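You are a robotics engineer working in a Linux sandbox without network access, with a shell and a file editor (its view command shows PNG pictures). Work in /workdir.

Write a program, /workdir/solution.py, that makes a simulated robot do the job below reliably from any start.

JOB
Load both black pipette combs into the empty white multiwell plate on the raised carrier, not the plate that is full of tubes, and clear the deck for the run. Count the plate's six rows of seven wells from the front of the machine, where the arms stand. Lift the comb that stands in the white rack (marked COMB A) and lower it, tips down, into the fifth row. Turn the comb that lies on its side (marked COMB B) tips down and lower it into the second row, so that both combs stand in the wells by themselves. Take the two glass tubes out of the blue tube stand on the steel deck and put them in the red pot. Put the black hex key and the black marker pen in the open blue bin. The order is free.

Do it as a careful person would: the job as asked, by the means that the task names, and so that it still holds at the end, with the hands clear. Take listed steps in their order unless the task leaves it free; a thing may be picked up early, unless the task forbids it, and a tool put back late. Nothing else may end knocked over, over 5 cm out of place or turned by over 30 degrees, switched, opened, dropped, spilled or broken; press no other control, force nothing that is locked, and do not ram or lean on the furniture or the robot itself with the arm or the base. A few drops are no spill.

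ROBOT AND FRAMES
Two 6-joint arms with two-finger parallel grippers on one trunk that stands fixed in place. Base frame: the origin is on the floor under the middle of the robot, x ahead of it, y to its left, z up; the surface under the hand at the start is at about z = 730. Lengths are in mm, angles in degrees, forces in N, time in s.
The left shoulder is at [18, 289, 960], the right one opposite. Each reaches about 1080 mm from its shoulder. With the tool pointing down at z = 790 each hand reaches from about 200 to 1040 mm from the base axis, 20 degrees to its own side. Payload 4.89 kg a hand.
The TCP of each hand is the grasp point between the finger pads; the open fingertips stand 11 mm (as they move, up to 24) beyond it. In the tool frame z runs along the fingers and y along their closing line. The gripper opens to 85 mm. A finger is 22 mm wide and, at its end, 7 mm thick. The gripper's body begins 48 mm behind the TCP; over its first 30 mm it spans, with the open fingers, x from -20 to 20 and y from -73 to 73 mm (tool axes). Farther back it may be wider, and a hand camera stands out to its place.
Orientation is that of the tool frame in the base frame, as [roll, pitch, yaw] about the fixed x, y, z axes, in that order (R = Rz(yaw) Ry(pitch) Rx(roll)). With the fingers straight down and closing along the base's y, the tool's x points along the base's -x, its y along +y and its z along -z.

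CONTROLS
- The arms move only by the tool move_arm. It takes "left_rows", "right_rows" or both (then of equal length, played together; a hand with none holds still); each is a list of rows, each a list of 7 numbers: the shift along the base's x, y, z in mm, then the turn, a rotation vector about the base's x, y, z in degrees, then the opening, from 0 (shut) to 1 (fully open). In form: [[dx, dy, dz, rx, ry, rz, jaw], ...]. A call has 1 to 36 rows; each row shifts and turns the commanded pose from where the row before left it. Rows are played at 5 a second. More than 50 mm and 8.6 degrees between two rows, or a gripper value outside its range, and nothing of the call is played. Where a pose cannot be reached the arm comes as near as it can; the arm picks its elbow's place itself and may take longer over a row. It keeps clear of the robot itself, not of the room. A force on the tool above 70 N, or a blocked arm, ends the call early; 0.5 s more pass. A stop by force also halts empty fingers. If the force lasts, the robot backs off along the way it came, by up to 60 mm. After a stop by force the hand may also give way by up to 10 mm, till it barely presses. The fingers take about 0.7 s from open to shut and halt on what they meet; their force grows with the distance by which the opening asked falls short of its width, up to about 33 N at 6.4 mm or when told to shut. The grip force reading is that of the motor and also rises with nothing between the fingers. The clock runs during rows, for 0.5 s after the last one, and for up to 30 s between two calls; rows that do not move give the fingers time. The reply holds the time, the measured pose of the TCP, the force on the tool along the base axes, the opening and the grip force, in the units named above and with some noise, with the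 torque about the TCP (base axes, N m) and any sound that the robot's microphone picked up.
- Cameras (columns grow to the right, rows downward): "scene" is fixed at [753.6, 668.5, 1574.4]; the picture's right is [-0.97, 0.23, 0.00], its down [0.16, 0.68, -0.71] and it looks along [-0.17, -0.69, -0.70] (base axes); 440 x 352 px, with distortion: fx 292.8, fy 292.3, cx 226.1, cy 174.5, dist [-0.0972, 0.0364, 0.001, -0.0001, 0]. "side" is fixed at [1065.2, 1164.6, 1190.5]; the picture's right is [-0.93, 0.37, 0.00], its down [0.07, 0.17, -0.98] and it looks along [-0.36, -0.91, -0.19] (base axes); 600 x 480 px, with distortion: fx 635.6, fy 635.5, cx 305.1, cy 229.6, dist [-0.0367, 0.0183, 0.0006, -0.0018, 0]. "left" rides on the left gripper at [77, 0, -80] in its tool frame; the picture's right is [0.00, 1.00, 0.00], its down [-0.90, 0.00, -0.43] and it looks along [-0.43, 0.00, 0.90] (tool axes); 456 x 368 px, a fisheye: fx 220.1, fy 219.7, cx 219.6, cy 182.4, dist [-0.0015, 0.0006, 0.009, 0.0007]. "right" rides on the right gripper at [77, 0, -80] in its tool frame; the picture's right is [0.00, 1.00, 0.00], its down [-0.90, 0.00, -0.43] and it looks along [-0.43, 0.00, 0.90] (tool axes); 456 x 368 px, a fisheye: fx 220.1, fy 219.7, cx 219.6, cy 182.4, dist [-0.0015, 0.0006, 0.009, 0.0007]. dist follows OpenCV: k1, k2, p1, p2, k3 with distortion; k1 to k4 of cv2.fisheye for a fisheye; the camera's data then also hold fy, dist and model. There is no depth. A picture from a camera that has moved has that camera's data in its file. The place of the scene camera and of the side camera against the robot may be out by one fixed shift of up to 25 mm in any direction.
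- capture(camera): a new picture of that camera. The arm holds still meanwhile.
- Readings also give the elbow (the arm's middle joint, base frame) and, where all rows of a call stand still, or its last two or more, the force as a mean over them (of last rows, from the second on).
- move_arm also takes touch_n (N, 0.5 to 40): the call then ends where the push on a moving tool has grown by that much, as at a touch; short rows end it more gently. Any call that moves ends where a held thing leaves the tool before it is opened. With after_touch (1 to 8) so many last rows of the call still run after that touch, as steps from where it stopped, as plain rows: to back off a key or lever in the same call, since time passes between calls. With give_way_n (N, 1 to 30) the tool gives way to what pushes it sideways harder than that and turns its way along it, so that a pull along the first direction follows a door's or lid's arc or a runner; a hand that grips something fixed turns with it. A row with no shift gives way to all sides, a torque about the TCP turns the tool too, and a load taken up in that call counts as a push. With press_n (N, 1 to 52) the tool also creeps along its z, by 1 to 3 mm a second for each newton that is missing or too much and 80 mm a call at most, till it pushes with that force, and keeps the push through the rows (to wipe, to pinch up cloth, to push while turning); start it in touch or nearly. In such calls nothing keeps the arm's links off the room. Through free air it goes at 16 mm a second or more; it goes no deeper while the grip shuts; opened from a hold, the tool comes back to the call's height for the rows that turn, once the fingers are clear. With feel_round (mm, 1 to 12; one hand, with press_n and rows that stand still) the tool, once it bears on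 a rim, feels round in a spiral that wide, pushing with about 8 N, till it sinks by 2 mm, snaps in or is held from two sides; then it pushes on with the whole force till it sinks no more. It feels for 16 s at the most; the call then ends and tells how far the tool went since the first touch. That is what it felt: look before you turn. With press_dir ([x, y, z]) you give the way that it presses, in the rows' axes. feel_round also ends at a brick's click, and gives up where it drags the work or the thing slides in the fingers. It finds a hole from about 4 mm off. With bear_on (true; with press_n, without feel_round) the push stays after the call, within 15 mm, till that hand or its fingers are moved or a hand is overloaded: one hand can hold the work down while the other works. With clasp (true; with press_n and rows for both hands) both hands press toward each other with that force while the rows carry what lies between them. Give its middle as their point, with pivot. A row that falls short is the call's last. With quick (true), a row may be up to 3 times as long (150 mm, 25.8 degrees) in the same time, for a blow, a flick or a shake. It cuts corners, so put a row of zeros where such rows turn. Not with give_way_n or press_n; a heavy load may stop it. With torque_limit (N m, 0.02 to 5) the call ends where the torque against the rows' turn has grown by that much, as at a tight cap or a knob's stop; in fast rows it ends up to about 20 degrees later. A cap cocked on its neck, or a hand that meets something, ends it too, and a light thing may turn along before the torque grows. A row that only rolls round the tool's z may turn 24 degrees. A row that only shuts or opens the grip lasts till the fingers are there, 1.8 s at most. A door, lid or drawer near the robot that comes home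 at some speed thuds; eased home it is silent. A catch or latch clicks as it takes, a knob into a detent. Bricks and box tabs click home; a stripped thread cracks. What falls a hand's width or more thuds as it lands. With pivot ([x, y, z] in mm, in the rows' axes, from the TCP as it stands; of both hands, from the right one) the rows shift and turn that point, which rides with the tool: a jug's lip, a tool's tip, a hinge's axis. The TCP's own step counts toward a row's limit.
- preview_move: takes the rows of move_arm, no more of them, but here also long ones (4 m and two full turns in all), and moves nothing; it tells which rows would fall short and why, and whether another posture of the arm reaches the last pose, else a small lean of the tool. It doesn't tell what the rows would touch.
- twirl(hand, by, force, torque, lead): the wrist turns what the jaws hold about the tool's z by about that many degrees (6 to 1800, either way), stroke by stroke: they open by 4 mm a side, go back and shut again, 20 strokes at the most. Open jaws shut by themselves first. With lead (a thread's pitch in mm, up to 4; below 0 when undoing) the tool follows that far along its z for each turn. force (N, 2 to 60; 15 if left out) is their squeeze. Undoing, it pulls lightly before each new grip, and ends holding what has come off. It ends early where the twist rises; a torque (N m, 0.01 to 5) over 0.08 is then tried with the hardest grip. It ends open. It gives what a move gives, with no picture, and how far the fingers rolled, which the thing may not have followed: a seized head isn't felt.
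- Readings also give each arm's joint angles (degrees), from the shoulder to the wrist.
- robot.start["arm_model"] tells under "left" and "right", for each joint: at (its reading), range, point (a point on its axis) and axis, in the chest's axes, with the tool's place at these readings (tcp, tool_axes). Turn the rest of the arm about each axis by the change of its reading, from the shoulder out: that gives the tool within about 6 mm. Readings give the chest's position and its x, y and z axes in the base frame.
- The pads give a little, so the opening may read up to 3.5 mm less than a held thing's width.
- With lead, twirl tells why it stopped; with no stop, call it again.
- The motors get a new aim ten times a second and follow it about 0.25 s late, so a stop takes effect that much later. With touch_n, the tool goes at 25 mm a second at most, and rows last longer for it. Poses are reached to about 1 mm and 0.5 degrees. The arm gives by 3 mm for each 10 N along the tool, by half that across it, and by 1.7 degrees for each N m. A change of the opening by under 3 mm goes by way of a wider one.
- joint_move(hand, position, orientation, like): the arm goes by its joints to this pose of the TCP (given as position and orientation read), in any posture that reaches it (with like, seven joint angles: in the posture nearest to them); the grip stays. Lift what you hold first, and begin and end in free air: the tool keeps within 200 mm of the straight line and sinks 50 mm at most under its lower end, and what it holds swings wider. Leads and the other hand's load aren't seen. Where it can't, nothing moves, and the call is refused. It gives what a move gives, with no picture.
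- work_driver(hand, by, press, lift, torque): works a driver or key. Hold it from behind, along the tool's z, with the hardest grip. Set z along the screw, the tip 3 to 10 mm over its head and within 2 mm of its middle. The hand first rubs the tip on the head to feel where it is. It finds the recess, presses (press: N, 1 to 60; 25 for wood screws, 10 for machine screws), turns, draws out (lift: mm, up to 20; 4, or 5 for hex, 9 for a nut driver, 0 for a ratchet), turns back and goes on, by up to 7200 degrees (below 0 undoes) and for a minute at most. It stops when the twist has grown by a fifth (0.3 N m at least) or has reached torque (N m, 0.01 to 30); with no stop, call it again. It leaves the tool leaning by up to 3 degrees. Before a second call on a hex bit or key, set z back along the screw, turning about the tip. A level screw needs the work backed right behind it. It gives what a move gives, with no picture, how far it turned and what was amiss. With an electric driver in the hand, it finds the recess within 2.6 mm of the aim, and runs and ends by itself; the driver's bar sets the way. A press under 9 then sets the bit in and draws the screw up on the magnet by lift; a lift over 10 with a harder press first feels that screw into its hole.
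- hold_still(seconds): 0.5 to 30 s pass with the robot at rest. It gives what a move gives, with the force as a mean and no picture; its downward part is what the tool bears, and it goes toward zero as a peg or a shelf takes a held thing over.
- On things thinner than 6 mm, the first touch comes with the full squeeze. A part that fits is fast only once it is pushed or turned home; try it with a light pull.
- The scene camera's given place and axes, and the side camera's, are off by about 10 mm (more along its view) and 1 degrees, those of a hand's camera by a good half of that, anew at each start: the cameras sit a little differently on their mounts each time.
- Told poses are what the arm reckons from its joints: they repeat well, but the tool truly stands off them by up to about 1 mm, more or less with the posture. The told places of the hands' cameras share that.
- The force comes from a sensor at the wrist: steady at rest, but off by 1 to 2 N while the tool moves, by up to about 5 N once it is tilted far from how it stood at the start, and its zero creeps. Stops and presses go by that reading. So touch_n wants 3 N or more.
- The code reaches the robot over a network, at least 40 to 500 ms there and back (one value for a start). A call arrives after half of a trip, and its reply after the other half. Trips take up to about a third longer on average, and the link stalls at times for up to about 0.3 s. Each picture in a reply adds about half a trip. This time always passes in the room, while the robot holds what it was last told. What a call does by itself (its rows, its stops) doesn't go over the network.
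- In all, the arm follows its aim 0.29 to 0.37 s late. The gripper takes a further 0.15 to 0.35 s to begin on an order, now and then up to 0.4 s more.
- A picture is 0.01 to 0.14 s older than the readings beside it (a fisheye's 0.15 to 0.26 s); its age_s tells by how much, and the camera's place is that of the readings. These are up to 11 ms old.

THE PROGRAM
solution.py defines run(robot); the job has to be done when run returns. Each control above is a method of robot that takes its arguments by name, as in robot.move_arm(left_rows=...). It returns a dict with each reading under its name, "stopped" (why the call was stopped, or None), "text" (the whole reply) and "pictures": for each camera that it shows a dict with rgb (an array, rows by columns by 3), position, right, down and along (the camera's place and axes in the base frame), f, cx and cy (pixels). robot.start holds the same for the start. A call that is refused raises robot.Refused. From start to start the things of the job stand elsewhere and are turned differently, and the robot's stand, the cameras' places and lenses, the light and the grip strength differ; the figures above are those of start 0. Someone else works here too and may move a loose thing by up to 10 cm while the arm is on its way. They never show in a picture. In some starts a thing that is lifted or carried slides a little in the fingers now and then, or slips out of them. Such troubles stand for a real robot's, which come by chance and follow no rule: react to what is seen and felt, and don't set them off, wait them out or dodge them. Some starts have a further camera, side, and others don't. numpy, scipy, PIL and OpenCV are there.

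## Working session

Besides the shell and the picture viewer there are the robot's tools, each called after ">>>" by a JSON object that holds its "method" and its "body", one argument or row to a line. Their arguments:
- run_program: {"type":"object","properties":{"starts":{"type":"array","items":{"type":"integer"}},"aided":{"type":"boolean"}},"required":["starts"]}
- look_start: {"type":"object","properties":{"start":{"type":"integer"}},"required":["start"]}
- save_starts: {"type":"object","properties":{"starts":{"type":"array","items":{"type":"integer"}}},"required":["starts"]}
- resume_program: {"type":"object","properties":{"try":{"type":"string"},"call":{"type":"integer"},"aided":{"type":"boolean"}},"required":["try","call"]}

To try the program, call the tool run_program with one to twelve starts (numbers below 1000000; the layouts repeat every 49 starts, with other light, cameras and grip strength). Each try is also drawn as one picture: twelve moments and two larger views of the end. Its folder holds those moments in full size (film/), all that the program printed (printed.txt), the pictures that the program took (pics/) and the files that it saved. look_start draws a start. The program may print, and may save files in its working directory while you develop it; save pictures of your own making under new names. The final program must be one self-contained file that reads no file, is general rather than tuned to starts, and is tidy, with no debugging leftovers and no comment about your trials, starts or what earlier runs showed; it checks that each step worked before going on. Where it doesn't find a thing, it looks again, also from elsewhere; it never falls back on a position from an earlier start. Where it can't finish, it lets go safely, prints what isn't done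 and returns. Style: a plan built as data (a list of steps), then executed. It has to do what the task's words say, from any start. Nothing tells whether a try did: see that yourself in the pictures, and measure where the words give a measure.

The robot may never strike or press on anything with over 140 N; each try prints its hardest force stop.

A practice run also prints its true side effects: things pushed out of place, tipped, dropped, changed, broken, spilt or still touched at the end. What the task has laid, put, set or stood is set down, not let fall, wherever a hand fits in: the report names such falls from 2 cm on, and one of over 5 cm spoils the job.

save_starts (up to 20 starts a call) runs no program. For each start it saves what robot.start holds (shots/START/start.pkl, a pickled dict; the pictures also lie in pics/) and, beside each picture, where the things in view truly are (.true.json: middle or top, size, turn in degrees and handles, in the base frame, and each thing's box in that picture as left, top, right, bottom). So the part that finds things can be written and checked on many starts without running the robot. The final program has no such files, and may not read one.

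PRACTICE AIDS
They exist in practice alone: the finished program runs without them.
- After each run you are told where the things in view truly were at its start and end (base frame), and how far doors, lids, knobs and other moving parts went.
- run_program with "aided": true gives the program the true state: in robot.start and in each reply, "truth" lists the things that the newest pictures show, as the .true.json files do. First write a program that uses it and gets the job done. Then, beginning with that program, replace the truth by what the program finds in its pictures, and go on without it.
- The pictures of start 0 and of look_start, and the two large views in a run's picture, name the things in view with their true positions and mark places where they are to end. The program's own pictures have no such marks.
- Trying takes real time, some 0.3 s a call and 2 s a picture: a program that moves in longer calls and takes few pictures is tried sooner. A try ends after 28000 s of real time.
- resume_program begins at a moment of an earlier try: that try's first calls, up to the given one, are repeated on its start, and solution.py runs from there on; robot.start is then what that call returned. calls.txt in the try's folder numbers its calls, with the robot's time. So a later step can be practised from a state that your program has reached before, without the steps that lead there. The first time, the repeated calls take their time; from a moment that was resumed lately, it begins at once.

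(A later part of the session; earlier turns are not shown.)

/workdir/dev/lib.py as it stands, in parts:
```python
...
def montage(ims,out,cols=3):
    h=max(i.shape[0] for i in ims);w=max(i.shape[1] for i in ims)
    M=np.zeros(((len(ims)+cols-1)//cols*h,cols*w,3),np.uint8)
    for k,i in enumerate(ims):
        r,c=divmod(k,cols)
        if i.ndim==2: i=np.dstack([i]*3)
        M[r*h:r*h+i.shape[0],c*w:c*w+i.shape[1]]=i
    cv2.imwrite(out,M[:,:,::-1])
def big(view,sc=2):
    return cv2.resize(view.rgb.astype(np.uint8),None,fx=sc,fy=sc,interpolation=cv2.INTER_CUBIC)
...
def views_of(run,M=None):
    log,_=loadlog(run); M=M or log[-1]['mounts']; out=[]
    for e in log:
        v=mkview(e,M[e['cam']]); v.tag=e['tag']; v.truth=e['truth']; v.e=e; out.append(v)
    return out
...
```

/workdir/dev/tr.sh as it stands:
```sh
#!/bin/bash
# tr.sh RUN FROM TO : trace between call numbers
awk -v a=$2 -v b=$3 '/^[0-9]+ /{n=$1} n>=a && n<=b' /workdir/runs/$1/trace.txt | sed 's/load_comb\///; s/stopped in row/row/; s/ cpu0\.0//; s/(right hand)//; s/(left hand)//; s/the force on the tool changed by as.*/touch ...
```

>>> {"method": "run_program", "body": {
  "starts": [59,63,57,52],
  "aided": true
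}}

```text
start 59: the program ran to its end; ended at 623 s after 205 calls; force stops 0; side effects: none; picture: runs/024_start59/film.png
truly, at the start (base frame, mm): pipette comb middle [650.0, 390.0, 815.0], turned -90.0 degrees; left plate fifth row top [926.0, -133.0, 964.0], turned -90.0 degrees; pipette comb middle [915.0, 141.0, 751.0], turned -82.0 degrees; left plate second row top [836.0, -133.0, 964.0], turned -90.0 degrees; glass tube middle [650.0, -186.0, 788.0], turned -90.0 degrees; reject pot middle [500.0, -347.0, 773.0], turned -27.0 degrees; glass tube middle [650.0, -258.0, 788.0], turned -90.0 degrees; hex key middle [740.0, -11.0, 732.0], turned -111.0 degrees; parts bin middle [452.0, 189.0, 792.0], turned -166.0 degrees; marker pen middle [505.0, -217.0, 739.0], turned 0.0 degrees; glass tube middle [805.0, -300.0, 955.0], turned -90.0 degrees; glass tube middle [805.0, -328.0, 955.0], turned -90.0 degrees; glass tube middle [805.0, -357.0, 955.0], turned -90.0 degrees; glass tube middle [805.0, -385.0, 955.0], turned -90.0 degrees; glass tube middle [805.0, -413.0, 955.0], turned -90.0 degrees
truly, at the end (base frame, mm): pipette comb middle [944.0, -133.0, 1043.0], turned -90.0 degrees; pipette comb middle [853.0, -133.0, 1043.0], turned -90.0 degrees; left plate second row top [836.0, -133.0, 964.0], turned -90.0 degrees; glass tube middle [476.0, -346.0, 778.0], turned -118.0 degrees; reject pot middle [500.0, -347.0, 773.0], turned -27.0 degrees; glass tube middle [523.0, -344.0, 778.0], turned -119.0 degrees; hex key middle [466.0, 203.0, 736.0], turned -76.0 degrees; parts bin middle [452.0, 189.0, 792.0], turned -166.0 degrees; marker pen middle [442.0, 189.0, 742.0], turned -75.0 degrees
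truly, parts that move: plate carrier turns from 0 (shut) to 180 (open) degrees: 0 at the start, 0 to 0 on the way, -0 at the end; black feed screw turns from 0 (shut) to 360 (open) degrees: -0 at the start, -0 to -0 on the way, -0 at the end; digital scale tare button slides from 0 (shut) to 2 (open) mm: -0 at the start, -0 to -0 on the way, -0 at the end; spray bottle trigger turns from 0 (shut) to 20 (open) degrees: -0 at the start, -0 to -0 on the way, -0 at the end; lift column slides from 0 (shut) to 120 (open) mm: -0 at the start, -0 to -0 on the way, -0 at the end; far left machine door turns from 0 (shut) to 100 (open) degrees: 0 at the start, 0 to 0 on the way, 0 at the end; middle left machine door turns from 0 (shut) to 100 (open) degrees: 0 at the start, 0 to 0 on the way, 0 at the end
[205] the job is done

start 63: the program ran to its end; ended at 626 s after 206 calls; force stops 0; side effects: none; picture: runs/024_start63/film.png
truly, at the start (base frame, mm): pipette comb middle [650.0, 340.0, 815.0], turned -90.0 degrees; left plate fifth row top [926.0, -183.0, 964.0], turned -90.0 degrees; pipette comb middle [915.0, 91.0, 751.0], turned -82.0 degrees; left plate second row top [835.0, -183.0, 964.0], turned -90.0 degrees; glass tube middle [650.0, -236.0, 788.0], turned -90.0 degrees; reject pot middle [451.0, -453.0, 773.0], turned 27.0 degrees; glass tube middle [650.0, -308.0, 788.0], turned -90.0 degrees; hex key middle [730.0, -90.0, 732.0], turned -114.0 degrees; parts bin middle [440.0, 179.0, 792.0], turned 149.0 degrees; marker pen middle [536.0, -309.0, 739.0], turned 128.0 degrees; glass tube middle [805.0, -378.0, 955.0], turned -90.0 degrees; glass tube middle [805.0, -350.0, 955.0], turned -90.0 degrees; glass tube middle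 [805.0, -407.0, 955.0], turned -90.0 degrees; glass tube middle [805.0, -435.0, 955.0], turned -90.0 degrees; glass tube middle [805.0, -464.0, 955.0], turned -90.0 degrees; glass tube middle [805.0, -492.0, 955.0], turned -90.0 degrees
truly, at the end (base frame, mm): pipette comb middle [944.0, -183.0, 1043.0], turned -90.0 degrees; left plate fifth row top [927.0, -183.0, 964.0], turned -90.0 degrees; pipette comb middle [853.0, -183.0, 1043.0], turned -90.0 degrees; left plate second row top [836.0, -183.0, 964.0], turned -90.0 degrees; glass tube middle [474.0, -452.0, 778.0], turned -117.0 degrees; reject pot middle [451.0, -453.0, 773.0], turned 27.0 degrees; glass tube middle [427.0, -453.0, 778.0], turned -118.0 degrees; hex key middle [462.0, 181.0, 736.0], turned -121.0 degrees; parts bin middle [440.0, 179.0, 792.0], turned 149.0 degrees; marker pen middle [435.0, 186.0, 742.0], turned -121.0 degrees
truly, parts that move: plate carrier turns from 0 (shut) to 180 (open) degrees: 0 at the start, 0 to 0 on the way, -0 at the end; spray bottle trigger turns from 0 (shut) to 20 (open) degrees: -0 at the start, -0 to -0 on the way, -0 at the end; black feed screw turns from 0 (shut) to 360 (open) degrees: -0 at the start, -0 to -0 on the way, -0 at the end; digital scale tare button slides from 0 (shut) to 2 (open) mm: -0 at the start, -0 to -0 on the way, -0 at the end; reset button slides from 0 (shut) to 4 (open) mm: -0 at the start, -0 to -0 on the way, -0 at the end; lift column slides from 0 (shut) to 120 (open) mm: -0 at the start, -0 to -0 on the way, -0 at the end; far left machine door turns from 0 (shut) to 100 (open) degrees: 0 at the start, 0 to 0 on the way, 0 at the end
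[206] the job is done

start 57: the program ran to its end; ended at 680 s after 227 calls; force stops 0; side effects: none; picture: runs/024_start57/film.png
truly, at the start (base frame, mm): pipette comb middle [600.0, 290.0, 815.0], turned -90.0 degrees; left plate fifth row top [876.0, -233.0, 964.0], turned -90.0 degrees; pipette comb middle [865.0, 41.0, 751.0], turned -82.0 degrees; left plate second row top [786.0, -233.0, 964.0], turned -90.0 degrees; glass tube middle [600.0, -286.0, 788.0], turned -90.0 degrees; reject pot middle [419.0, -472.0, 773.0], turned 165.0 degrees; glass tube middle [600.0, -358.0, 788.0], turned -90.0 degrees; hex key middle [652.0, -153.0, 732.0], turned 107.0 degrees; parts bin middle [399.0, 99.0, 792.0], turned 34.0 degrees; marker pen middle [421.0, -167.0, 739.0], turned 27.0 degrees; glass tube middle [755.0, -400.0, 955.0], turned -90.0 degrees; glass tube middle [755.0, -428.0, 955.0], turned -90.0 degrees; glass tube middle [755.0, -457.0, 955.0], turned -90.0 degrees; glass tube middle [786.0, -400.0, 955.0], turned -90.0 degrees; glass tube middle [755.0, -485.0, 955.0], turned -90.0 degrees; glass tube middle [786.0, -428.0, 955.0], turned -90.0 degrees
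truly, at the end (base frame, mm): pipette comb middle [894.0, -233.0, 1043.0], turned -90.0 degrees; left plate fifth row top [877.0, -233.0, 964.0], turned -90.0 degrees; pipette comb middle [970.0, 147.0, 751.0], turned -58.0 degrees; left plate second row top [786.0, -233.0, 964.0], turned -90.0 degrees; glass tube middle [444.0, -477.0, 778.0], turned -73.0 degrees; reject pot middle [419.0, -472.0, 773.0], turned 165.0 degrees; glass tube middle [395.0, -474.0, 777.0], turned -145.0 degrees; hex key middle [391.0, 79.0, 736.0], turned 122.0 degrees; parts bin middle [399.0, 99.0, 792.0], turned 34.0 degrees; marker pen middle [401.0, 98.0, 748.0], turned 124.0 degrees; spray bottle trigger middle [586.0, 753.0, 955.0], turned to -0.0 degrees (shut 0.0, open 20.0)
truly, parts that move: spray bottle trigger turns from 0 (shut) to 20 (open) degrees: -0 at the start, -0 to -0 on the way, -0 at the end; plate carrier turns from 0 (shut) to 180 (open) degrees: 0 at the start, 0 to 0 on the way, -0 at the end; black feed screw turns from 0 (shut) to 360 (open) degrees: -0 at the start, -0 to -0 on the way, -0 at the end; digital scale tare button slides from 0 (shut) to 2 (open) mm: -0 at the start, -0 to -0 on the way, -0 at the end; lift column slides from 0 (shut) to 120 (open) mm: -0 at the start, -0 to -0 on the way, -0 at the end; far left machine door turns from 0 (shut) to 100 (open) degrees: 0 at the start, 0 to 0 on the way, 0 at the end; middle left machine door turns from 0 (shut) to 100 (open) degrees: 0 at the start, 0 to 0 on the way, 0 at the end
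[183] comb B into the second row: the comb B slipped out of the fingers
[184] comb B into the second row: stopped in row 1 (left hand): the held thing left the tool; the commanded pose is now the measured one
[207] comb B into the second row: the comb B slipped out of the fingers
[215] comb B into the second row: no way to take comb B as it lies
[217] comb B into the second row: no way to take comb B as it lies
[219] comb B into the second row: no way to take comb B as it lies
[221] comb B into the second row: no way to take comb B as it lies
[223] comb B into the second row: no way to take comb B as it lies
[227] not done: comb B into the second row

start 52: the program ran to its end; ended at 575 s after 194 calls; force stops 0; side effects: none; picture: runs/024_start52/film.png
truly, at the start (base frame, mm): pipette comb middle [650.0, 290.0, 815.0], turned -90.0 degrees; left plate fifth row top [926.0, -233.0, 964.0], turned -90.0 degrees; pipette comb middle [915.0, 41.0, 751.0], turned -82.0 degrees; left plate second row top [836.0, -233.0, 964.0], turned -90.0 degrees; glass tube middle [650.0, -286.0, 788.0], turned -90.0 degrees; reject pot middle [456.0, -597.0, 773.0], turned -160.0 degrees; glass tube middle [650.0, -358.0, 788.0], turned -90.0 degrees; hex key middle [570.0, -209.0, 732.0], turned 21.0 degrees; parts bin middle [454.0, 127.0, 792.0], turned 29.0 degrees; marker pen middle [391.0, -179.0, 739.0], turned 154.0 degrees
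truly, at the end (base frame, mm): pipette comb middle [944.0, -233.0, 1043.0], turned -90.0 degrees; left plate fifth row top [927.0, -233.0, 964.0], turned -90.0 degrees; pipette comb middle [1048.0, 100.0, 751.0], turned -57.0 degrees; left plate second row top [836.0, -233.0, 964.0], turned -90.0 degrees; glass tube middle [480.0, -599.0, 778.0], turned -118.0 degrees; reject pot middle [456.0, -597.0, 773.0], turned -160.0 degrees; glass tube middle [433.0, -598.0, 778.0], turned -119.0 degrees; hex key middle [426.0, 132.0, 736.0], turned 117.0 degrees; parts bin middle [454.0, 127.0, 792.0], turned 29.0 degrees; marker pen middle [459.0, 126.0, 743.0], turned 118.0 degrees; spray bottle trigger middle [636.0, 753.0, 955.0], turned to -0.0 degrees (shut 0.0, open 20.0)
truly, parts that move: spray bottle trigger turns from 0 (shut) to 20 (open) degrees: -0 at the start, -0 to -0 on the way, -0 at the end; plate carrier turns from 0 (shut) to 180 (open) degrees: 0 at the start, 0 to 0 on the way, -0 at the end; black feed screw turns from 0 (shut) to 360 (open) degrees: -0 at the start, -0 to -0 on the way, -0 at the end; digital scale tare button slides from 0 (shut) to 2 (open) mm: -0 at the start, -0 to -0 on the way, -0 at the end; lift column slides from 0 (shut) to 120 (open) mm: -0 at the start, -0 to -0 on the way, -0 at the end; reset button slides from 0 (shut) to 4 (open) mm: -0 at the start, -0 to -0 on the way, -0 at the end; main switch turns from 0 (shut) to 90 (open) degrees: 90 at the start, 90 to 90 on the way, 90 at the end; feed button slides from 0 (shut) to 4 (open) mm: -0 at the start, -0 to -0 on the way, -0 at the end
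[108] hex key into the bin: the key slipped out of the fingers
[172] comb B into the second row: the comb B slipped out of the fingers
[178] comb B into the second row: no way to take comb B as it lies
[180] comb B into the second row: no way to take comb B as it lies
[182] comb B into the second row: no way to take comb B as it lies
[184] comb B into the second row: no way to take comb B as it lies
[186] comb B into the second row: no way to take comb B as it lies
[188] comb B into the second row: no way to take comb B as it lies
[190] comb B into the second row: no way to take comb B as it lies
[194] not done: comb B into the second row
```

```bash
cd /workdir; dev/tr.sh 024_start57 168 216 200 | grep -v "accept:\|spot:"; echo; dev/tr.sh 024_start52 160 178 200| grep -v "accept:\|spot:"
```

```text
168 PIC49 left attempt/take_lying/approach
      note: comb B [784.3 30.0 761.0] yaw-160.5 z[0.99 0.138 -0.0] ERR[-1.0 0.1 0.0] tyaw-82.0 tilt90/90.0 dyaw-0.1 H[-1.0 0.4 -0.5]
169 t461 l attempt/take_lying/close_in/line n5 -> [912.7 47.9 806.3] F[-0.1 0.1 0.4] T[-0.01 0.0 0.0] gap45.2 g0.1
170 t464 l attempt/take_lying/close_in/feel n11 -> [919.5 48.6 757.0] F[0.1 0.3 0.7] T[-0.07 0.02 0.01] gap45.2 g0.1
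171 t466 l attempt/take_lying/take/grip/stay n3 -> [918.7 48.2 757.9] F[-1.6 0.0 2.3] T[0.41 0.02 0.09] gap24.8 g41.9
      note: comb B None
172 t469 l attempt/take_lying/slide/carry n15 -> [858.2 124.2 757.8] F[-1.3 0.8 4.3] T[0.08 -0.03 0.05] gap24.8 g41.8
      note: comb B [750.9 41.2 760.4] yaw64.6 z[0.789 0.615 0.003] ERR[-50.6 49.8 -0.3] tyaw-82.0 tilt90/89.8 dyaw29.9 H[-62.7 78.4 -0.6]
173 t471 l attempt/take_lying/slide/let_go/grip/stay n3 -> [858.2 124.2 756.7] F[0.1 0.2 0.5] T[-0.04 0.02 0.01] gap44.8 g0.0
174 t474 l attempt/take_lying/slide/let_go/line n8 -> [845.6 114.1 865.6] F[0.1 0.3 -0.1] T[-0.05 0.0 0.0] gap44.8 g0.2
175 t477 l attempt/locate/look_closely/look_at/travel n13 -> [820.1 89.8 961.5] F[0.8 0.2 0.1] T[-0.04 0.09 -0.03] gap44.8 g0.0
176 PIC50 left attempt/locate/look_closely/look_at
      note: comb B [751.0 39.6 761.7] yaw-134.7 z[0.787 0.617 -0.006] ERR[-0.7 -0.7 0.3] tyaw-52.0 tilt90/90.3 dyaw0.1 H[-0.9 -1.0 -0.6]
177 t482 l attempt/take_lying/approach/travel n13 -> [864.7 128.5 857.2] F[1.7 0.0 0.3] T[-0.01 0.21 -0.08] gap40.0 g0.1
178 PIC51 left attempt/take_lying/approach
      note: comb B [751.2 40.3 761.7] yaw-134.8 z[0.787 0.617 -0.006] ERR[-0.5 -0.1 0.3] tyaw-52.0 tilt90/90.3 dyaw0.1 H[-0.7 -0.4 -0.6]
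179 t485 l attempt/take_lying/close_in/line n5 -> [864.6 128.1 807.1] F[1.8 -0.5 0.2] T[0.06 0.23 -0.08] gap40.0 g0.2
180 t487 l attempt/take_lying/close_in/feel n10 -> [865.0 129.5 757.1] F[1.8 0.0 0.2] T[0.0 0.22 -0.05] gap40.0 g0.0
181 t489 l attempt/take_lying/close_in/trim n4 -> [864.2 129.3 757.1] F[2.0 -0.2 0.0] T[0.05 0.25 -0.09] gap40.0 g0.0
182 t491 l attempt/take_lying/take/grip/stay n3 -> [864.2 129.6 757.1] F[1.0 1.4 3.6] T[-0.1 0.46 -0.21] gap24.8 g42.1
      note: comb B None
183 t499 l attempt/take_lying/carry n36 -> [806.1 83.1 993.0] F[-2.2 0.0 0.2] T[-0.04 -0.05 -0.17] gap0.0 g33.9 heard=thud thud
      note: comb B None
## comb B into the second row: the comb B slipped out of the fingers
184 t500 l attempt/locate/look_at/travel n18 -> [806.0 83.2 992.9] F[-2.5 -0.2 0.3] T[-0.06 -0.05 -0.16] gap0.0 g33.4 STOP row 1 : the held thing left the tool; the comman
## comb B into the second row: row 1 : the held thing left the tool; the commanded pose is now the measured one
185 t504 l attempt/locate/look_at/travel n18 -> [797.6 92.7 1019.2] F[0.5 0.0 0.0] T[0.01 0.05 -0.02] gap0.0 g33.4
186 PIC52 left attempt/locate/look_at
      in_rack: comb B 0.23 [647.9 289.6 736.9] yaw0.5 z[0.152 0.001 0.988] ERR[-245.0 208.7 64.0] tyaw-48.0 tilt90/8.7 dyaw-41.5 H[-274.6 169.8 127.8] cpu1.6
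      across_rack: comb B 0.24 [587.0 271.7 817.0] yaw2.8 z[0.941 -0.004 -0.338] ERR[-248.8 190.5 48.2] tyaw-48.0 tilt90/109.7 dyaw-41.9 H[-235.6 151.4 40.2] cpu4.3
      note: comb B [854.4 25.9 761.0] yaw-132.8 z[0.738 0.675 -0.0] ERR[-1.2 -0.8 0.0] tyaw-48.0 tilt90/90.0 dyaw0.4 H[-2.2 0.4 -0.5]
187 t527 l attempt/locate/look_closely/look_at/travel n7 -> [878.3 95.7 957.7] F[0.1 0.3 0.2] T[-0.07 0.02 -0.01] gap0.0 g33.5
188 PIC53 left attempt/locate/look_closely/look_at
      note: comb B [854.4 25.7 761.0] yaw-131.4 z[0.743 0.669 -0.0] ERR[-0.8 -1.4 0.0] tyaw-48.0 tilt90/90.0 dyaw-0.0 H[-1.6 -0.6 -0.5]
189 t535 l attempt/take_lying/approach/travel n13 -> [935.7 98.4 853.6] F[-0.6 0.6 0.1] T[-0.06 -0.07 -0.02] gap44.4 g0.1
190 PIC54 left attempt/take_lying/approach
      note: comb B [855.1 27.0 761.0] yaw-118.0 z[0.745 0.667 -0.0] ERR[0.1 -0.3 0.0] tyaw-48.0 tilt90/90.0 dyaw-0.2 H[-0.6 0.4 -0.5]
191 t538 l attempt/take_lying/close_in/line n5 -> [946.7 108.4 805.4] F[-0.8 0.2 0.4] T[-0.04 -0.06 0.0] gap44.4 g0.0
192 t541 l attempt/take_lying/close_in/feel n11 -> [956.4 118.7 757.3] F[-0.7 0.6 0.5] T[-0.11 -0.09 0.0] gap44.4 g0.0
193 t543 l attempt/take_lying/take/grip/stay n3 -> [956.4 118.3 757.2] F[-0.1 -0.5 0.3] T[0.12 0.0 0.08] gap24.8 g41.8
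      note: comb B None
194 t546 l attempt/take_lying/slide/carry n14 -> [855.4 167.5 757.1] F[-0.3 -0.6 0.1] T[0.0 -0.3 -0.04] gap24.8 g42.1
      note: comb B [754.0 76.3 760.7] yaw-2.0 z[0.746 0.666 0.002] ERR[-100.9 48.9 -0.2] tyaw-48.0 tilt90/89.9 dyaw-0.2 H[-101.6 49.6 -0.6]
195 t548 l attempt/take_lying/slide/let_go/grip/stay n3 -> [855.6 167.5 757.1] F[-0.4 0.3 0.0] T[-0.04 -0.05 0.0] gap44.8 g0.1
196 t550 l attempt/take_lying/slide/let_go/line n8 -> [832.5 148.0 862.8] F[-0.2 0.5 -0.4] T[-0.08 -0.05 0.0] gap44.8 g0.2
197 t554 l attempt/locate/look_closely/look_at/travel n13 -> [819.1 129.2 961.2] F[0.6 0.6 -0.4] T[-0.08 0.06 -0.02] gap44.8 g0.0
198 PIC55 left attempt/locate/look_closely/look_at
      note: comb B [753.5 74.6 761.2] yaw-84.5 z[0.74 0.672 -0.003] ERR[-0.9 -1.3 -0.0] tyaw-48.0 tilt90/90.2 dyaw0.2 H[-0.8 -1.3 -0.7]
199 t559 l attempt/take_lying/approach/travel n13 -> [860.8 171.4 857.6] F[1.3 -0.2 0.0] T[0.0 0.14 -0.07] gap40.0 g0.2
200 PIC56 left attempt/take_lying/approach
      note: comb B [753.9 75.0 761.5] yaw-55.6 z[0.74 0.673 -0.0] ERR[-0.6 -0.8 0.5] tyaw-48.0 tilt90/90.0 dyaw0.3 H[-0.6 -0.8 -0.0]
201 t561 l attempt/take_lying/close_in/line n5 -> [860.1 171.6 807.8] F[1.3 -0.3 0.4] T[0.06 0.15 -0.08] gap40.0 g0.1
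202 t564 l attempt/take_lying/close_in/feel n10 -> [860.4 171.4 758.1] F[1.4 0.0 0.1] T[0.01 0.17 -0.03] gap40.0 g0.0
203 t566 l attempt/take_lying/close_in/trim n4 -> [860.4 171.6 758.2] F[1.3 -0.1 0.0] T[0.01 0.18 -0.06] gap40.0 g0.1
204 t567 l attempt/take_lying/take/grip/stay n3 -> [860.4 171.7 758.3] F[0.8 -0.5 1.3] T[0.44 0.42 -0.11] gap24.8 g42.3
      note: comb B None
205 t575 l attempt/take_lying/carry n36 -> [805.5 122.5 992.6] F[-2.9 -0.2 -4.6] T[-0.06 -0.09 -0.23] gap24.8 g41.7
206 PIC57 left attempt/seat/measure_held_comb
      measure_held_comb: [800.9 119.8 849.5] yaw42.9 z[0.014 0.004 1.0] ERR[-0.6 -0.1 -1.2] tyaw-47.0 tilt1/0.9 dyaw-0.1 H[0.0 0.6 -0.7] cpu2.3
207 t581 l attempt/seat/travel n22 -> [790.0 -11.1 1173.6] F[-2.4 0.4 0.5] T[-0.08 -0.05 -0.15] gap0.0 g33.4 STOP row 12 : the held thing left the tool; the comma heard=thud
      note: comb B None
## comb B into the second row: the comb B slipped out of the fingers
208 t589 l attempt/locate/use/park/travel n33 -> [320.3 599.9 1179.1] F[0.2 0.7 0.0] T[-0.12 0.02 -0.01] gap0.0 g33.9
209 t597 r attempt/locate/look_at/travel n33 -> [780.6 -16.2 1018.7] F[-0.1 -0.6 0.2] T[0.07 -0.02 0.02] gap44.8 g0.0
210 PIC58 right attempt/locate/look_at
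211 t610 r attempt/locate/look_at/travel n8 -> [772.6 -131.4 1076.8] F[0.4 -0.2 -0.1] T[0.03 0.05 0.01] gap44.8 g0.1
212 PIC59 right attempt/locate/look_at
      note: comb B [899.6 101.8 761.0] yaw-24.0 z[0.857 0.515 0.0] ERR[-1.4 -3.8 0.0] tyaw-58.0 tilt90/90.0 dyaw-1.0 H[-0.4 -5.2 -0.5]
213 t627 r attempt/locate/look_closely/use/park/travel n26 -> [319.9 -599.9 1179.9] F[0.5 -0.4 0.6] T[0.05 0.06 0.02] gap44.8 g0.0
214 t635 l attempt/locate/look_closely/look_at/travel n33 -> [932.6 156.0 957.4] F[-0.1 0.6 0.1] T[-0.09 -0.01 -0.04] gap0.0 g33.8
215 PIC60 left attempt/locate/look_closely/look_at
      note: comb B [901.5 103.8 761.0] yaw-123.6 z[0.845 0.535 -0.0] ERR[-0.5 -0.1 0.0] tyaw-58.0 tilt90/90.0 dyaw0.4 H[-0.2 -0.3 -0.5]
## comb B into the second row: no way to take comb B as it lies
216 t640 l attempt/locate/look_closely/look_at/travel n5 -> [932.4 158.1 958.2] F[-0.3 0.6 -0.3] T[-0.09 -0.07 -0.01] gap0.0 g33.2

160 t443 l attempt/take_lying/slide/carry n21 -> [924.5 160.3 758.3] F[0.7 0.9 -1.0] T[-0.08 -0.39 0.09] gap24.8 g38.8
      note: comb B [842.0 51.1 760.4] yaw10.4 z[0.602 0.798 0.004] ERR[-24.5 74.4 -0.3] tyaw-82.0 tilt90/89.8 dyaw45.0 H[-47.7 113.9 -0.6]
161 t444 l attempt/take_lying/slide/let_go/grip/stay n3 -> [924.7 160.1 757.9] F[0.3 0.4 -1.3] T[-0.04 -0.02 0.03] gap45.2 g0.0
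162 t447 l attempt/take_lying/slide/let_go/line n8 -> [900.0 127.0 859.8] F[0.0 0.8 -1.6] T[-0.06 -0.08 -0.01] gap45.2 g0.0
163 t451 l attempt/locate/look_closely/look_at/travel n14 -> [855.0 130.4 957.8] F[0.4 0.4 -0.8] T[-0.1 0.02 -0.03] gap45.2 g0.1
164 PIC49 left attempt/locate/look_closely/look_at
      note: comb B [841.5 49.8 762.9] yaw-131.3 z[0.603 0.798 -0.007] ERR[-1.0 -1.0 1.4] tyaw-37.0 tilt90/90.4 dyaw-0.1 H[-1.2 -1.6 0.5]
165 t456 l attempt/take_lying/approach/travel n15 -> [926.2 166.2 860.8] F[-0.5 -0.5 0.2] T[0.03 -0.06 0.06] gap40.0 g0.1
166 PIC50 left attempt/take_lying/approach
      note: comb B [841.9 50.4 762.8] yaw-162.9 z[0.604 0.797 -0.003] ERR[-0.5 -0.5 1.5] tyaw-37.0 tilt90/90.2 dyaw-0.2 H[-0.6 -1.1 0.8]
167 t458 l attempt/take_lying/close_in/line n5 -> [926.6 166.4 810.6] F[0.2 -0.1 0.8] T[-0.01 0.01 0.01] gap40.0 g0.1
168 t461 l attempt/take_lying/close_in/feel n10 -> [926.7 166.2 761.0] F[0.3 -0.6 0.5] T[0.08 0.03 0.03] gap40.0 g0.1
169 t463 l attempt/take_lying/take/grip/stay n3 -> [926.6 166.3 760.9] F[-0.2 0.0 2.7] T[0.11 0.35 -0.03] gap24.4 g39.4
      note: comb B None
170 t471 l attempt/take_lying/carry n36 -> [881.5 106.3 993.2] F[-1.7 1.6 -7.4] T[0.14 -0.37 -0.33] gap24.4 g38.6
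171 PIC51 left attempt/seat/measure_held_comb
      measure_held_comb: [881.0 102.6 850.5] yaw53.3 z[0.017 0.005 1.0] ERR[0.3 0.0 -0.2] tyaw-37.0 tilt1/1.0 dyaw0.3 H[0.2 0.6 -0.8] cpu2.1
172 t478 l attempt/seat/travel n23 -> [821.7 -59.3 1259.3] F[-0.7 1.8 -3.1] T[-0.03 -0.43 -0.26] gap0.0 g31.4 STOP row 16 : the held thing left the tool; the comma heard=thud thud
      note: comb B None
## comb B into the second row: the comb B slipped out of the fingers
173 t486 l attempt/locate/use/park/travel n35 -> [318.6 600.4 1180.8] F[0.6 -0.2 -0.3] T[0.01 0.07 0.02] gap0.0 g30.7
174 t493 r attempt/locate/look_at/travel n31 -> [800.3 -72.8 1076.7] F[-0.6 -0.8 0.2] T[0.13 -0.04 -0.02] gap44.8 g0.0
175 PIC52 right attempt/locate/look_at
      note: comb B [979.7 55.4 761.0] yaw-88.7 z[0.858 0.513 -0.0] ERR[0.8 -3.3 0.0] tyaw-57.0 tilt90/90.0 dyaw-2.1 H[1.8 -4.8 -0.5]
176 t513 r attempt/locate/look_closely/use/park/travel n29 -> [320.3 -600.2 1179.7] F[0.2 -0.6 0.6] T[0.09 0.1 0.02] gap44.8 g0.1
177 t521 l attempt/locate/look_closely/look_at/travel n35 -> [973.4 122.8 944.4] F[-0.1 1.2 -0.9] T[-0.21 -0.06 -0.09] gap0.0 g30.4
178 PIC53 left attempt/locate/look_closely/look_at
      note: comb B [978.8 56.4 763.3] yaw76.0 z[0.838 0.545 0.007] ERR[-1.7 0.4 2.9] tyaw-57.0 tilt90/89.6 dyaw0.0 H[-1.8 0.9 2.8]
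## comb B into the second row: no way to take comb B as it lies
```

```bash
cd /workdir && cat > tmp/v1.py <<'E'
import sys; sys.path.insert(0,'dev')
from lib import *
V=views_of('024_start52'); W=views_of('024_start57')
montage([big(v,1.5) for v in (V[52],V[53],W[59],W[60])],'tmp/a.png',2)
E
python3 tmp/v1.py; ls runs/024_start52 runs/024_start52/film
```

```text
runs/024_start52:
calls.txt
film
film.png
log.pkl
pics
printed.txt
solution.py
trace.txt

runs/024_start52/film:
00_0s.png
01_27s.png
02_55s.png
03_79s.png
04_124s.png
05_183s.png
06_230s.png
07_272s.png
08_339s.png
09_402s.png
10_513s.png
11_575s.png
```

View /workdir/tmp/a.png

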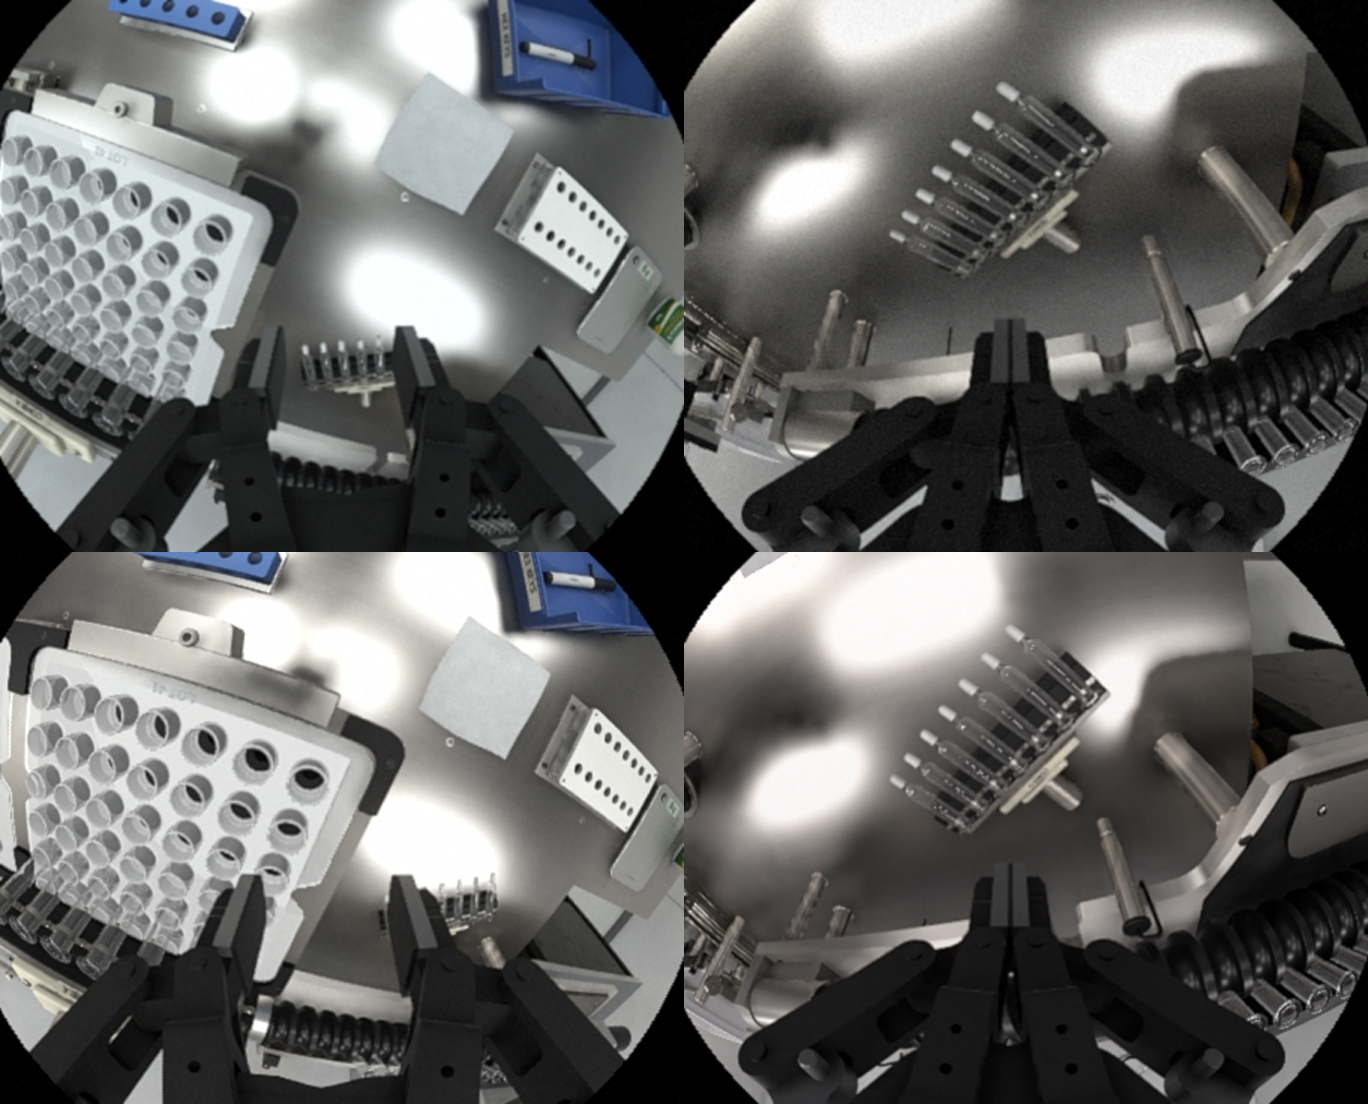

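View /workdir/runs/024_start52/film.png

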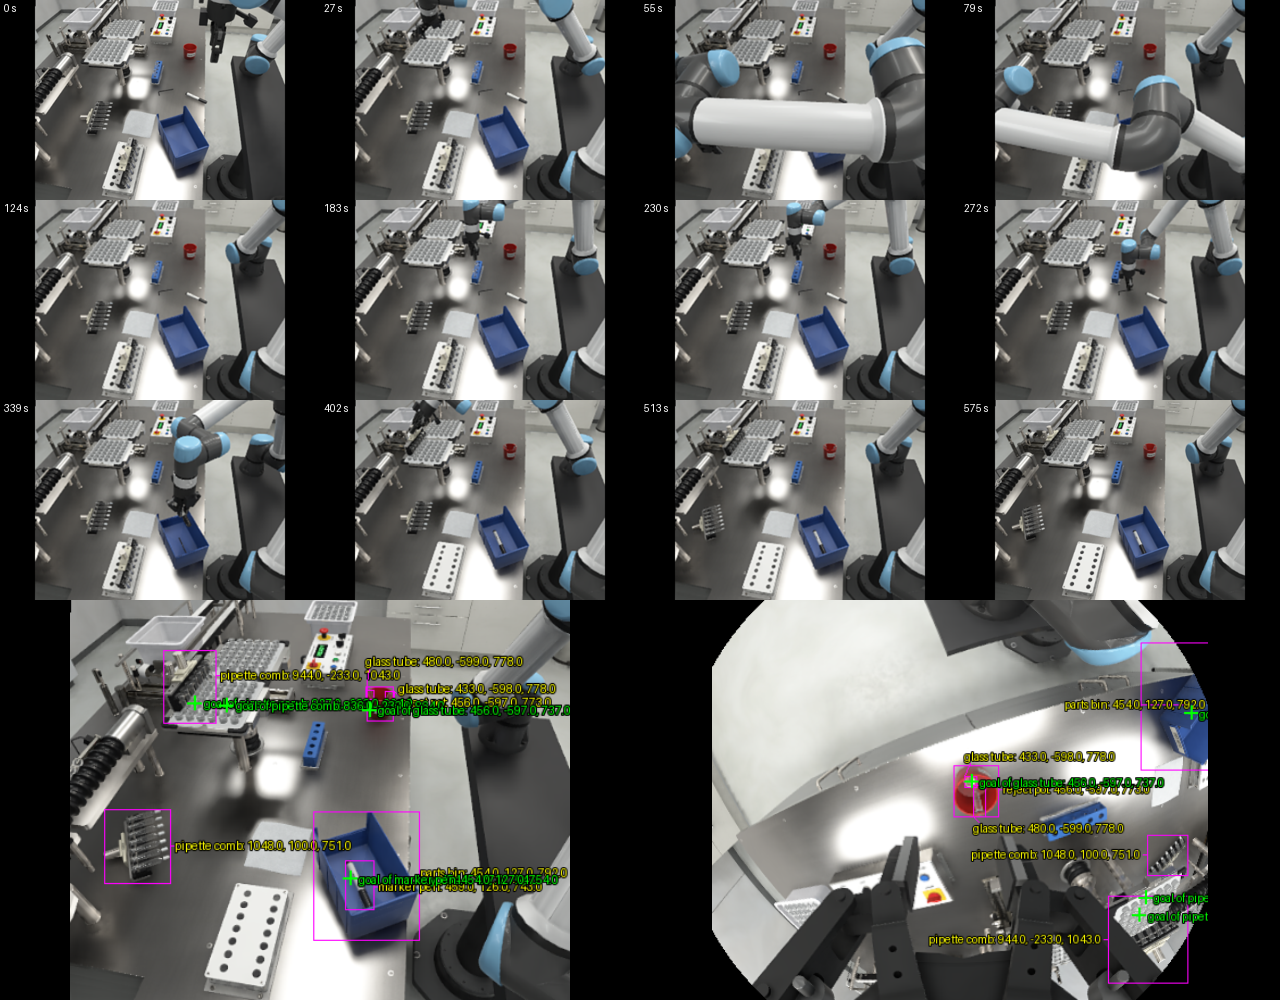

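```bash
cd /workdir && for r in 024_start59 024_start63 024_start57 024_start52; do echo == $r; grep "stow/\(slide_clear/\)\?\(pinch/\(feel\|take\)\|seat_key\|carry\|slide/carry\|over\|lower\)" runs/$r/trace.txt | grep -v PIC | sed 's/attempt\/stow\///; s/ T\[[^]]*\]//; s/stopped in //; s/(right hand): the force on the tool changed by as.*/touch/; s/, / /g' | awk '/gap1[5-9]|gap2/{next} {print}' | cut -c1-130; done
```

```text
== 024_start59
100 t309 r slide_clear/pinch/feel n11 -> [713.7 -37.9 756.7] F[0.4 -0.8 2.3] gap14.4 g0.1 STOP row 8 touch
102 t313 r slide_clear/pinch/take/grip/stay n3 -> [714.4 -38.3 756.5] F[2.3 -0.9 5.7] gap6.3 g8.1
103 t316 r slide_clear/slide/carry n10 -> [655.2 1.1 756.4] F[2.7 -2.7 6.4] gap6.3 g7.5
111 t334 r pinch/feel n12 -> [662.7 22.9 754.6] F[0.8 -0.4 0.0] gap14.1 g0.1 STOP row 9 touch
113 t338 r pinch/take/grip/stay n3 -> [662.8 23.0 754.5] F[-0.7 -0.4 4.7] gap6.3 g5.2
114 t341 r seat_key n10 -> [660.2 17.2 756.4] F[0.0 0.6 6.2] gap6.3 g5.3
115 t344 r seat_key n10 -> [662.3 22.7 754.4] F[-2.2 -0.9 6.9] gap5.5 g4.7
116 t347 r carry n8 -> [662.1 23.2 851.8] F[0.2 -0.1 -0.6] gap5.5 g4.5
117 t351 r over/travel n13 -> [452.6 189.3 979.9] F[0.4 -0.2 -0.2] gap5.5 g4.5
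118 t353 r over/travel n7 -> [451.3 189.3 909.5] F[0.2 0.2 0.2] gap5.5 g4.1
120 t356 r over/trim n4 -> [451.8 187.9 909.4] F[0.3 0.6 -0.5] gap5.5 g5.0
121 t358 r over/trim n4 -> [453.1 188.6 910.2] F[-0.3 0.4 -0.5] gap5.5 g5.0
122 t364 r lower/feel n29 -> [452.6 188.4 771.0] F[0.4 -0.2 0.1] gap5.5 g4.6
123 t367 r lower/feel n11 -> [452.6 188.4 758.4] F[0.1 0.0 0.3] gap5.5 g4.5 STOP row 11 touch
== 024_start63
104 t314 r slide_clear/pinch/feel n11 -> [705.2 -108.8 756.8] F[-0.4 1.1 0.2] gap14.4 g0.0 STOP row 9 touch
106 t317 r slide_clear/pinch/take/grip/stay n3 -> [704.9 -108.9 756.6] F[-2.1 1.4 4.1] gap6.4 g24.3
107 t320 r slide_clear/slide/carry n9 -> [645.8 -109.5 756.3] F[2.7 1.2 5.2] gap6.4 g24.7
114 t337 r pinch/feel n12 -> [650.2 -97.3 754.4] F[-0.4 0.0 0.5] gap14.0 g0.1 STOP row 11 touch
116 t341 r pinch/take/grip/stay n3 -> [650.4 -97.3 754.3] F[0.8 -0.1 4.3] gap6.4 g25.1
117 t344 r seat_key n11 -> [647.6 -102.2 756.5] F[-1.5 2.2 7.3] gap5.6 g23.9
118 t347 r seat_key n11 -> [650.8 -97.5 754.6] F[-0.9 -0.7 8.2] gap5.6 g24.4
119 t350 r carry n8 -> [650.9 -98.1 851.7] F[-0.1 -0.4 -1.0] gap5.6 g24.1
120 t355 r over/travel n16 -> [439.6 178.1 979.1] F[0.2 -0.3 -0.3] gap5.6 g24.3
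121 t357 r over/travel n7 -> [438.4 179.1 909.3] F[0.0 -0.2 -0.6] gap5.6 g24.5
123 t359 r over/trim n4 -> [440.0 178.1 909.6] F[-0.5 0.1 -0.3] gap5.6 g24.1
124 t361 r over/trim n4 -> [440.1 178.0 909.6] F[0.2 -0.1 -0.4] gap5.6 g24.4
125 t368 r lower/feel n29 -> [440.4 177.9 770.0] F[-0.6 -0.2 -0.3] gap5.6 g24.4
126 t371 r lower/feel n11 -> [440.2 178.0 759.0] F[0.1 0.0 0.3] gap5.6 g24.2 STOP row 11 touch
== 024_start57
99 t280 r slide_clear/pinch/feel n11 -> [659.2 -126.9 756.5] F[1.1 0.9 0.3] gap14.0 g0.1 STOP row 10 touch
101 t284 r slide_clear/pinch/take/grip/stay n3 -> [659.2 -126.8 756.4] F[2.4 2.3 4.2] gap6.4 g40.2
102 t286 r slide_clear/slide/carry n9 -> [598.2 -126.1 756.5] F[4.1 1.2 4.8] gap6.4 g40.4
111 t308 r pinch/feel n12 -> [599.8 -135.4 754.2] F[0.4 -0.1 1.3] gap14.0 g0.2 STOP row 10 touch
113 t312 r pinch/take/grip/stay n3 -> [600.0 -135.3 754.1] F[-0.8 -0.4 6.1] gap6.4 g40.2
114 t314 r seat_key n10 -> [598.1 -129.0 756.7] F[1.5 -0.2 7.1] gap5.6 g39.6
115 t317 r seat_key n10 -> [600.2 -135.4 754.9] F[-0.5 1.4 11.0] gap5.6 g39.7
116 t319 r carry n8 -> [599.1 -135.7 850.3] F[0.3 -0.4 0.3] gap5.6 g39.0
117 t324 r over/travel n16 -> [398.3 98.3 909.3] F[0.1 -0.7 0.1] gap5.6 g39.5
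119 t326 r over/trim n4 -> [397.8 99.3 909.3] F[0.1 -0.5 0.1] gap5.6 g39.9
120 t332 r lower/feel n29 -> [397.7 99.6 770.0] F[0.3 0.0 0.7] gap5.6 g39.6
121 t335 r lower/feel n11 -> [398.2 99.8 759.2] F[0.1 0.1 0.8] gap5.6 g39.6 STOP row 9 touch
== 024_start52
99 t278 r pinch/feel n11 -> [559.6 -228.4 754.2] F[-0.6 -0.6 1.0] gap14.4 g0.3 STOP row 9 touch
101 t281 r pinch/take/grip/stay n3 -> [559.6 -228.5 754.0] F[0.8 -0.5 5.3] gap6.0 g36.4
102 t284 r seat_key n10 -> [565.6 -226.8 756.3] F[-0.7 -2.9 8.5] gap5.2 g36.4
103 t287 r seat_key n10 -> [559.5 -228.0 754.4] F[-0.1 -0.3 10.2] gap5.2 g36.6
104 t289 r carry n8 -> [558.6 -227.5 851.2] F[-0.6 -0.8 0.2] gap5.2 g36.7
105 t294 r over/travel n19 -> [454.0 126.8 908.9] F[-0.5 -0.6 0.5] gap5.2 g35.9
107 t301 r lower/feel n28 -> [454.0 126.9 769.5] F[-0.5 -0.5 -0.5] gap5.2 g36.3
108 t303 r lower/feel n11 -> [454.0 127.0 763.1] F[-1.1 -0.5 1.7] gap4.0 g0.1 STOP row 7 touch
```

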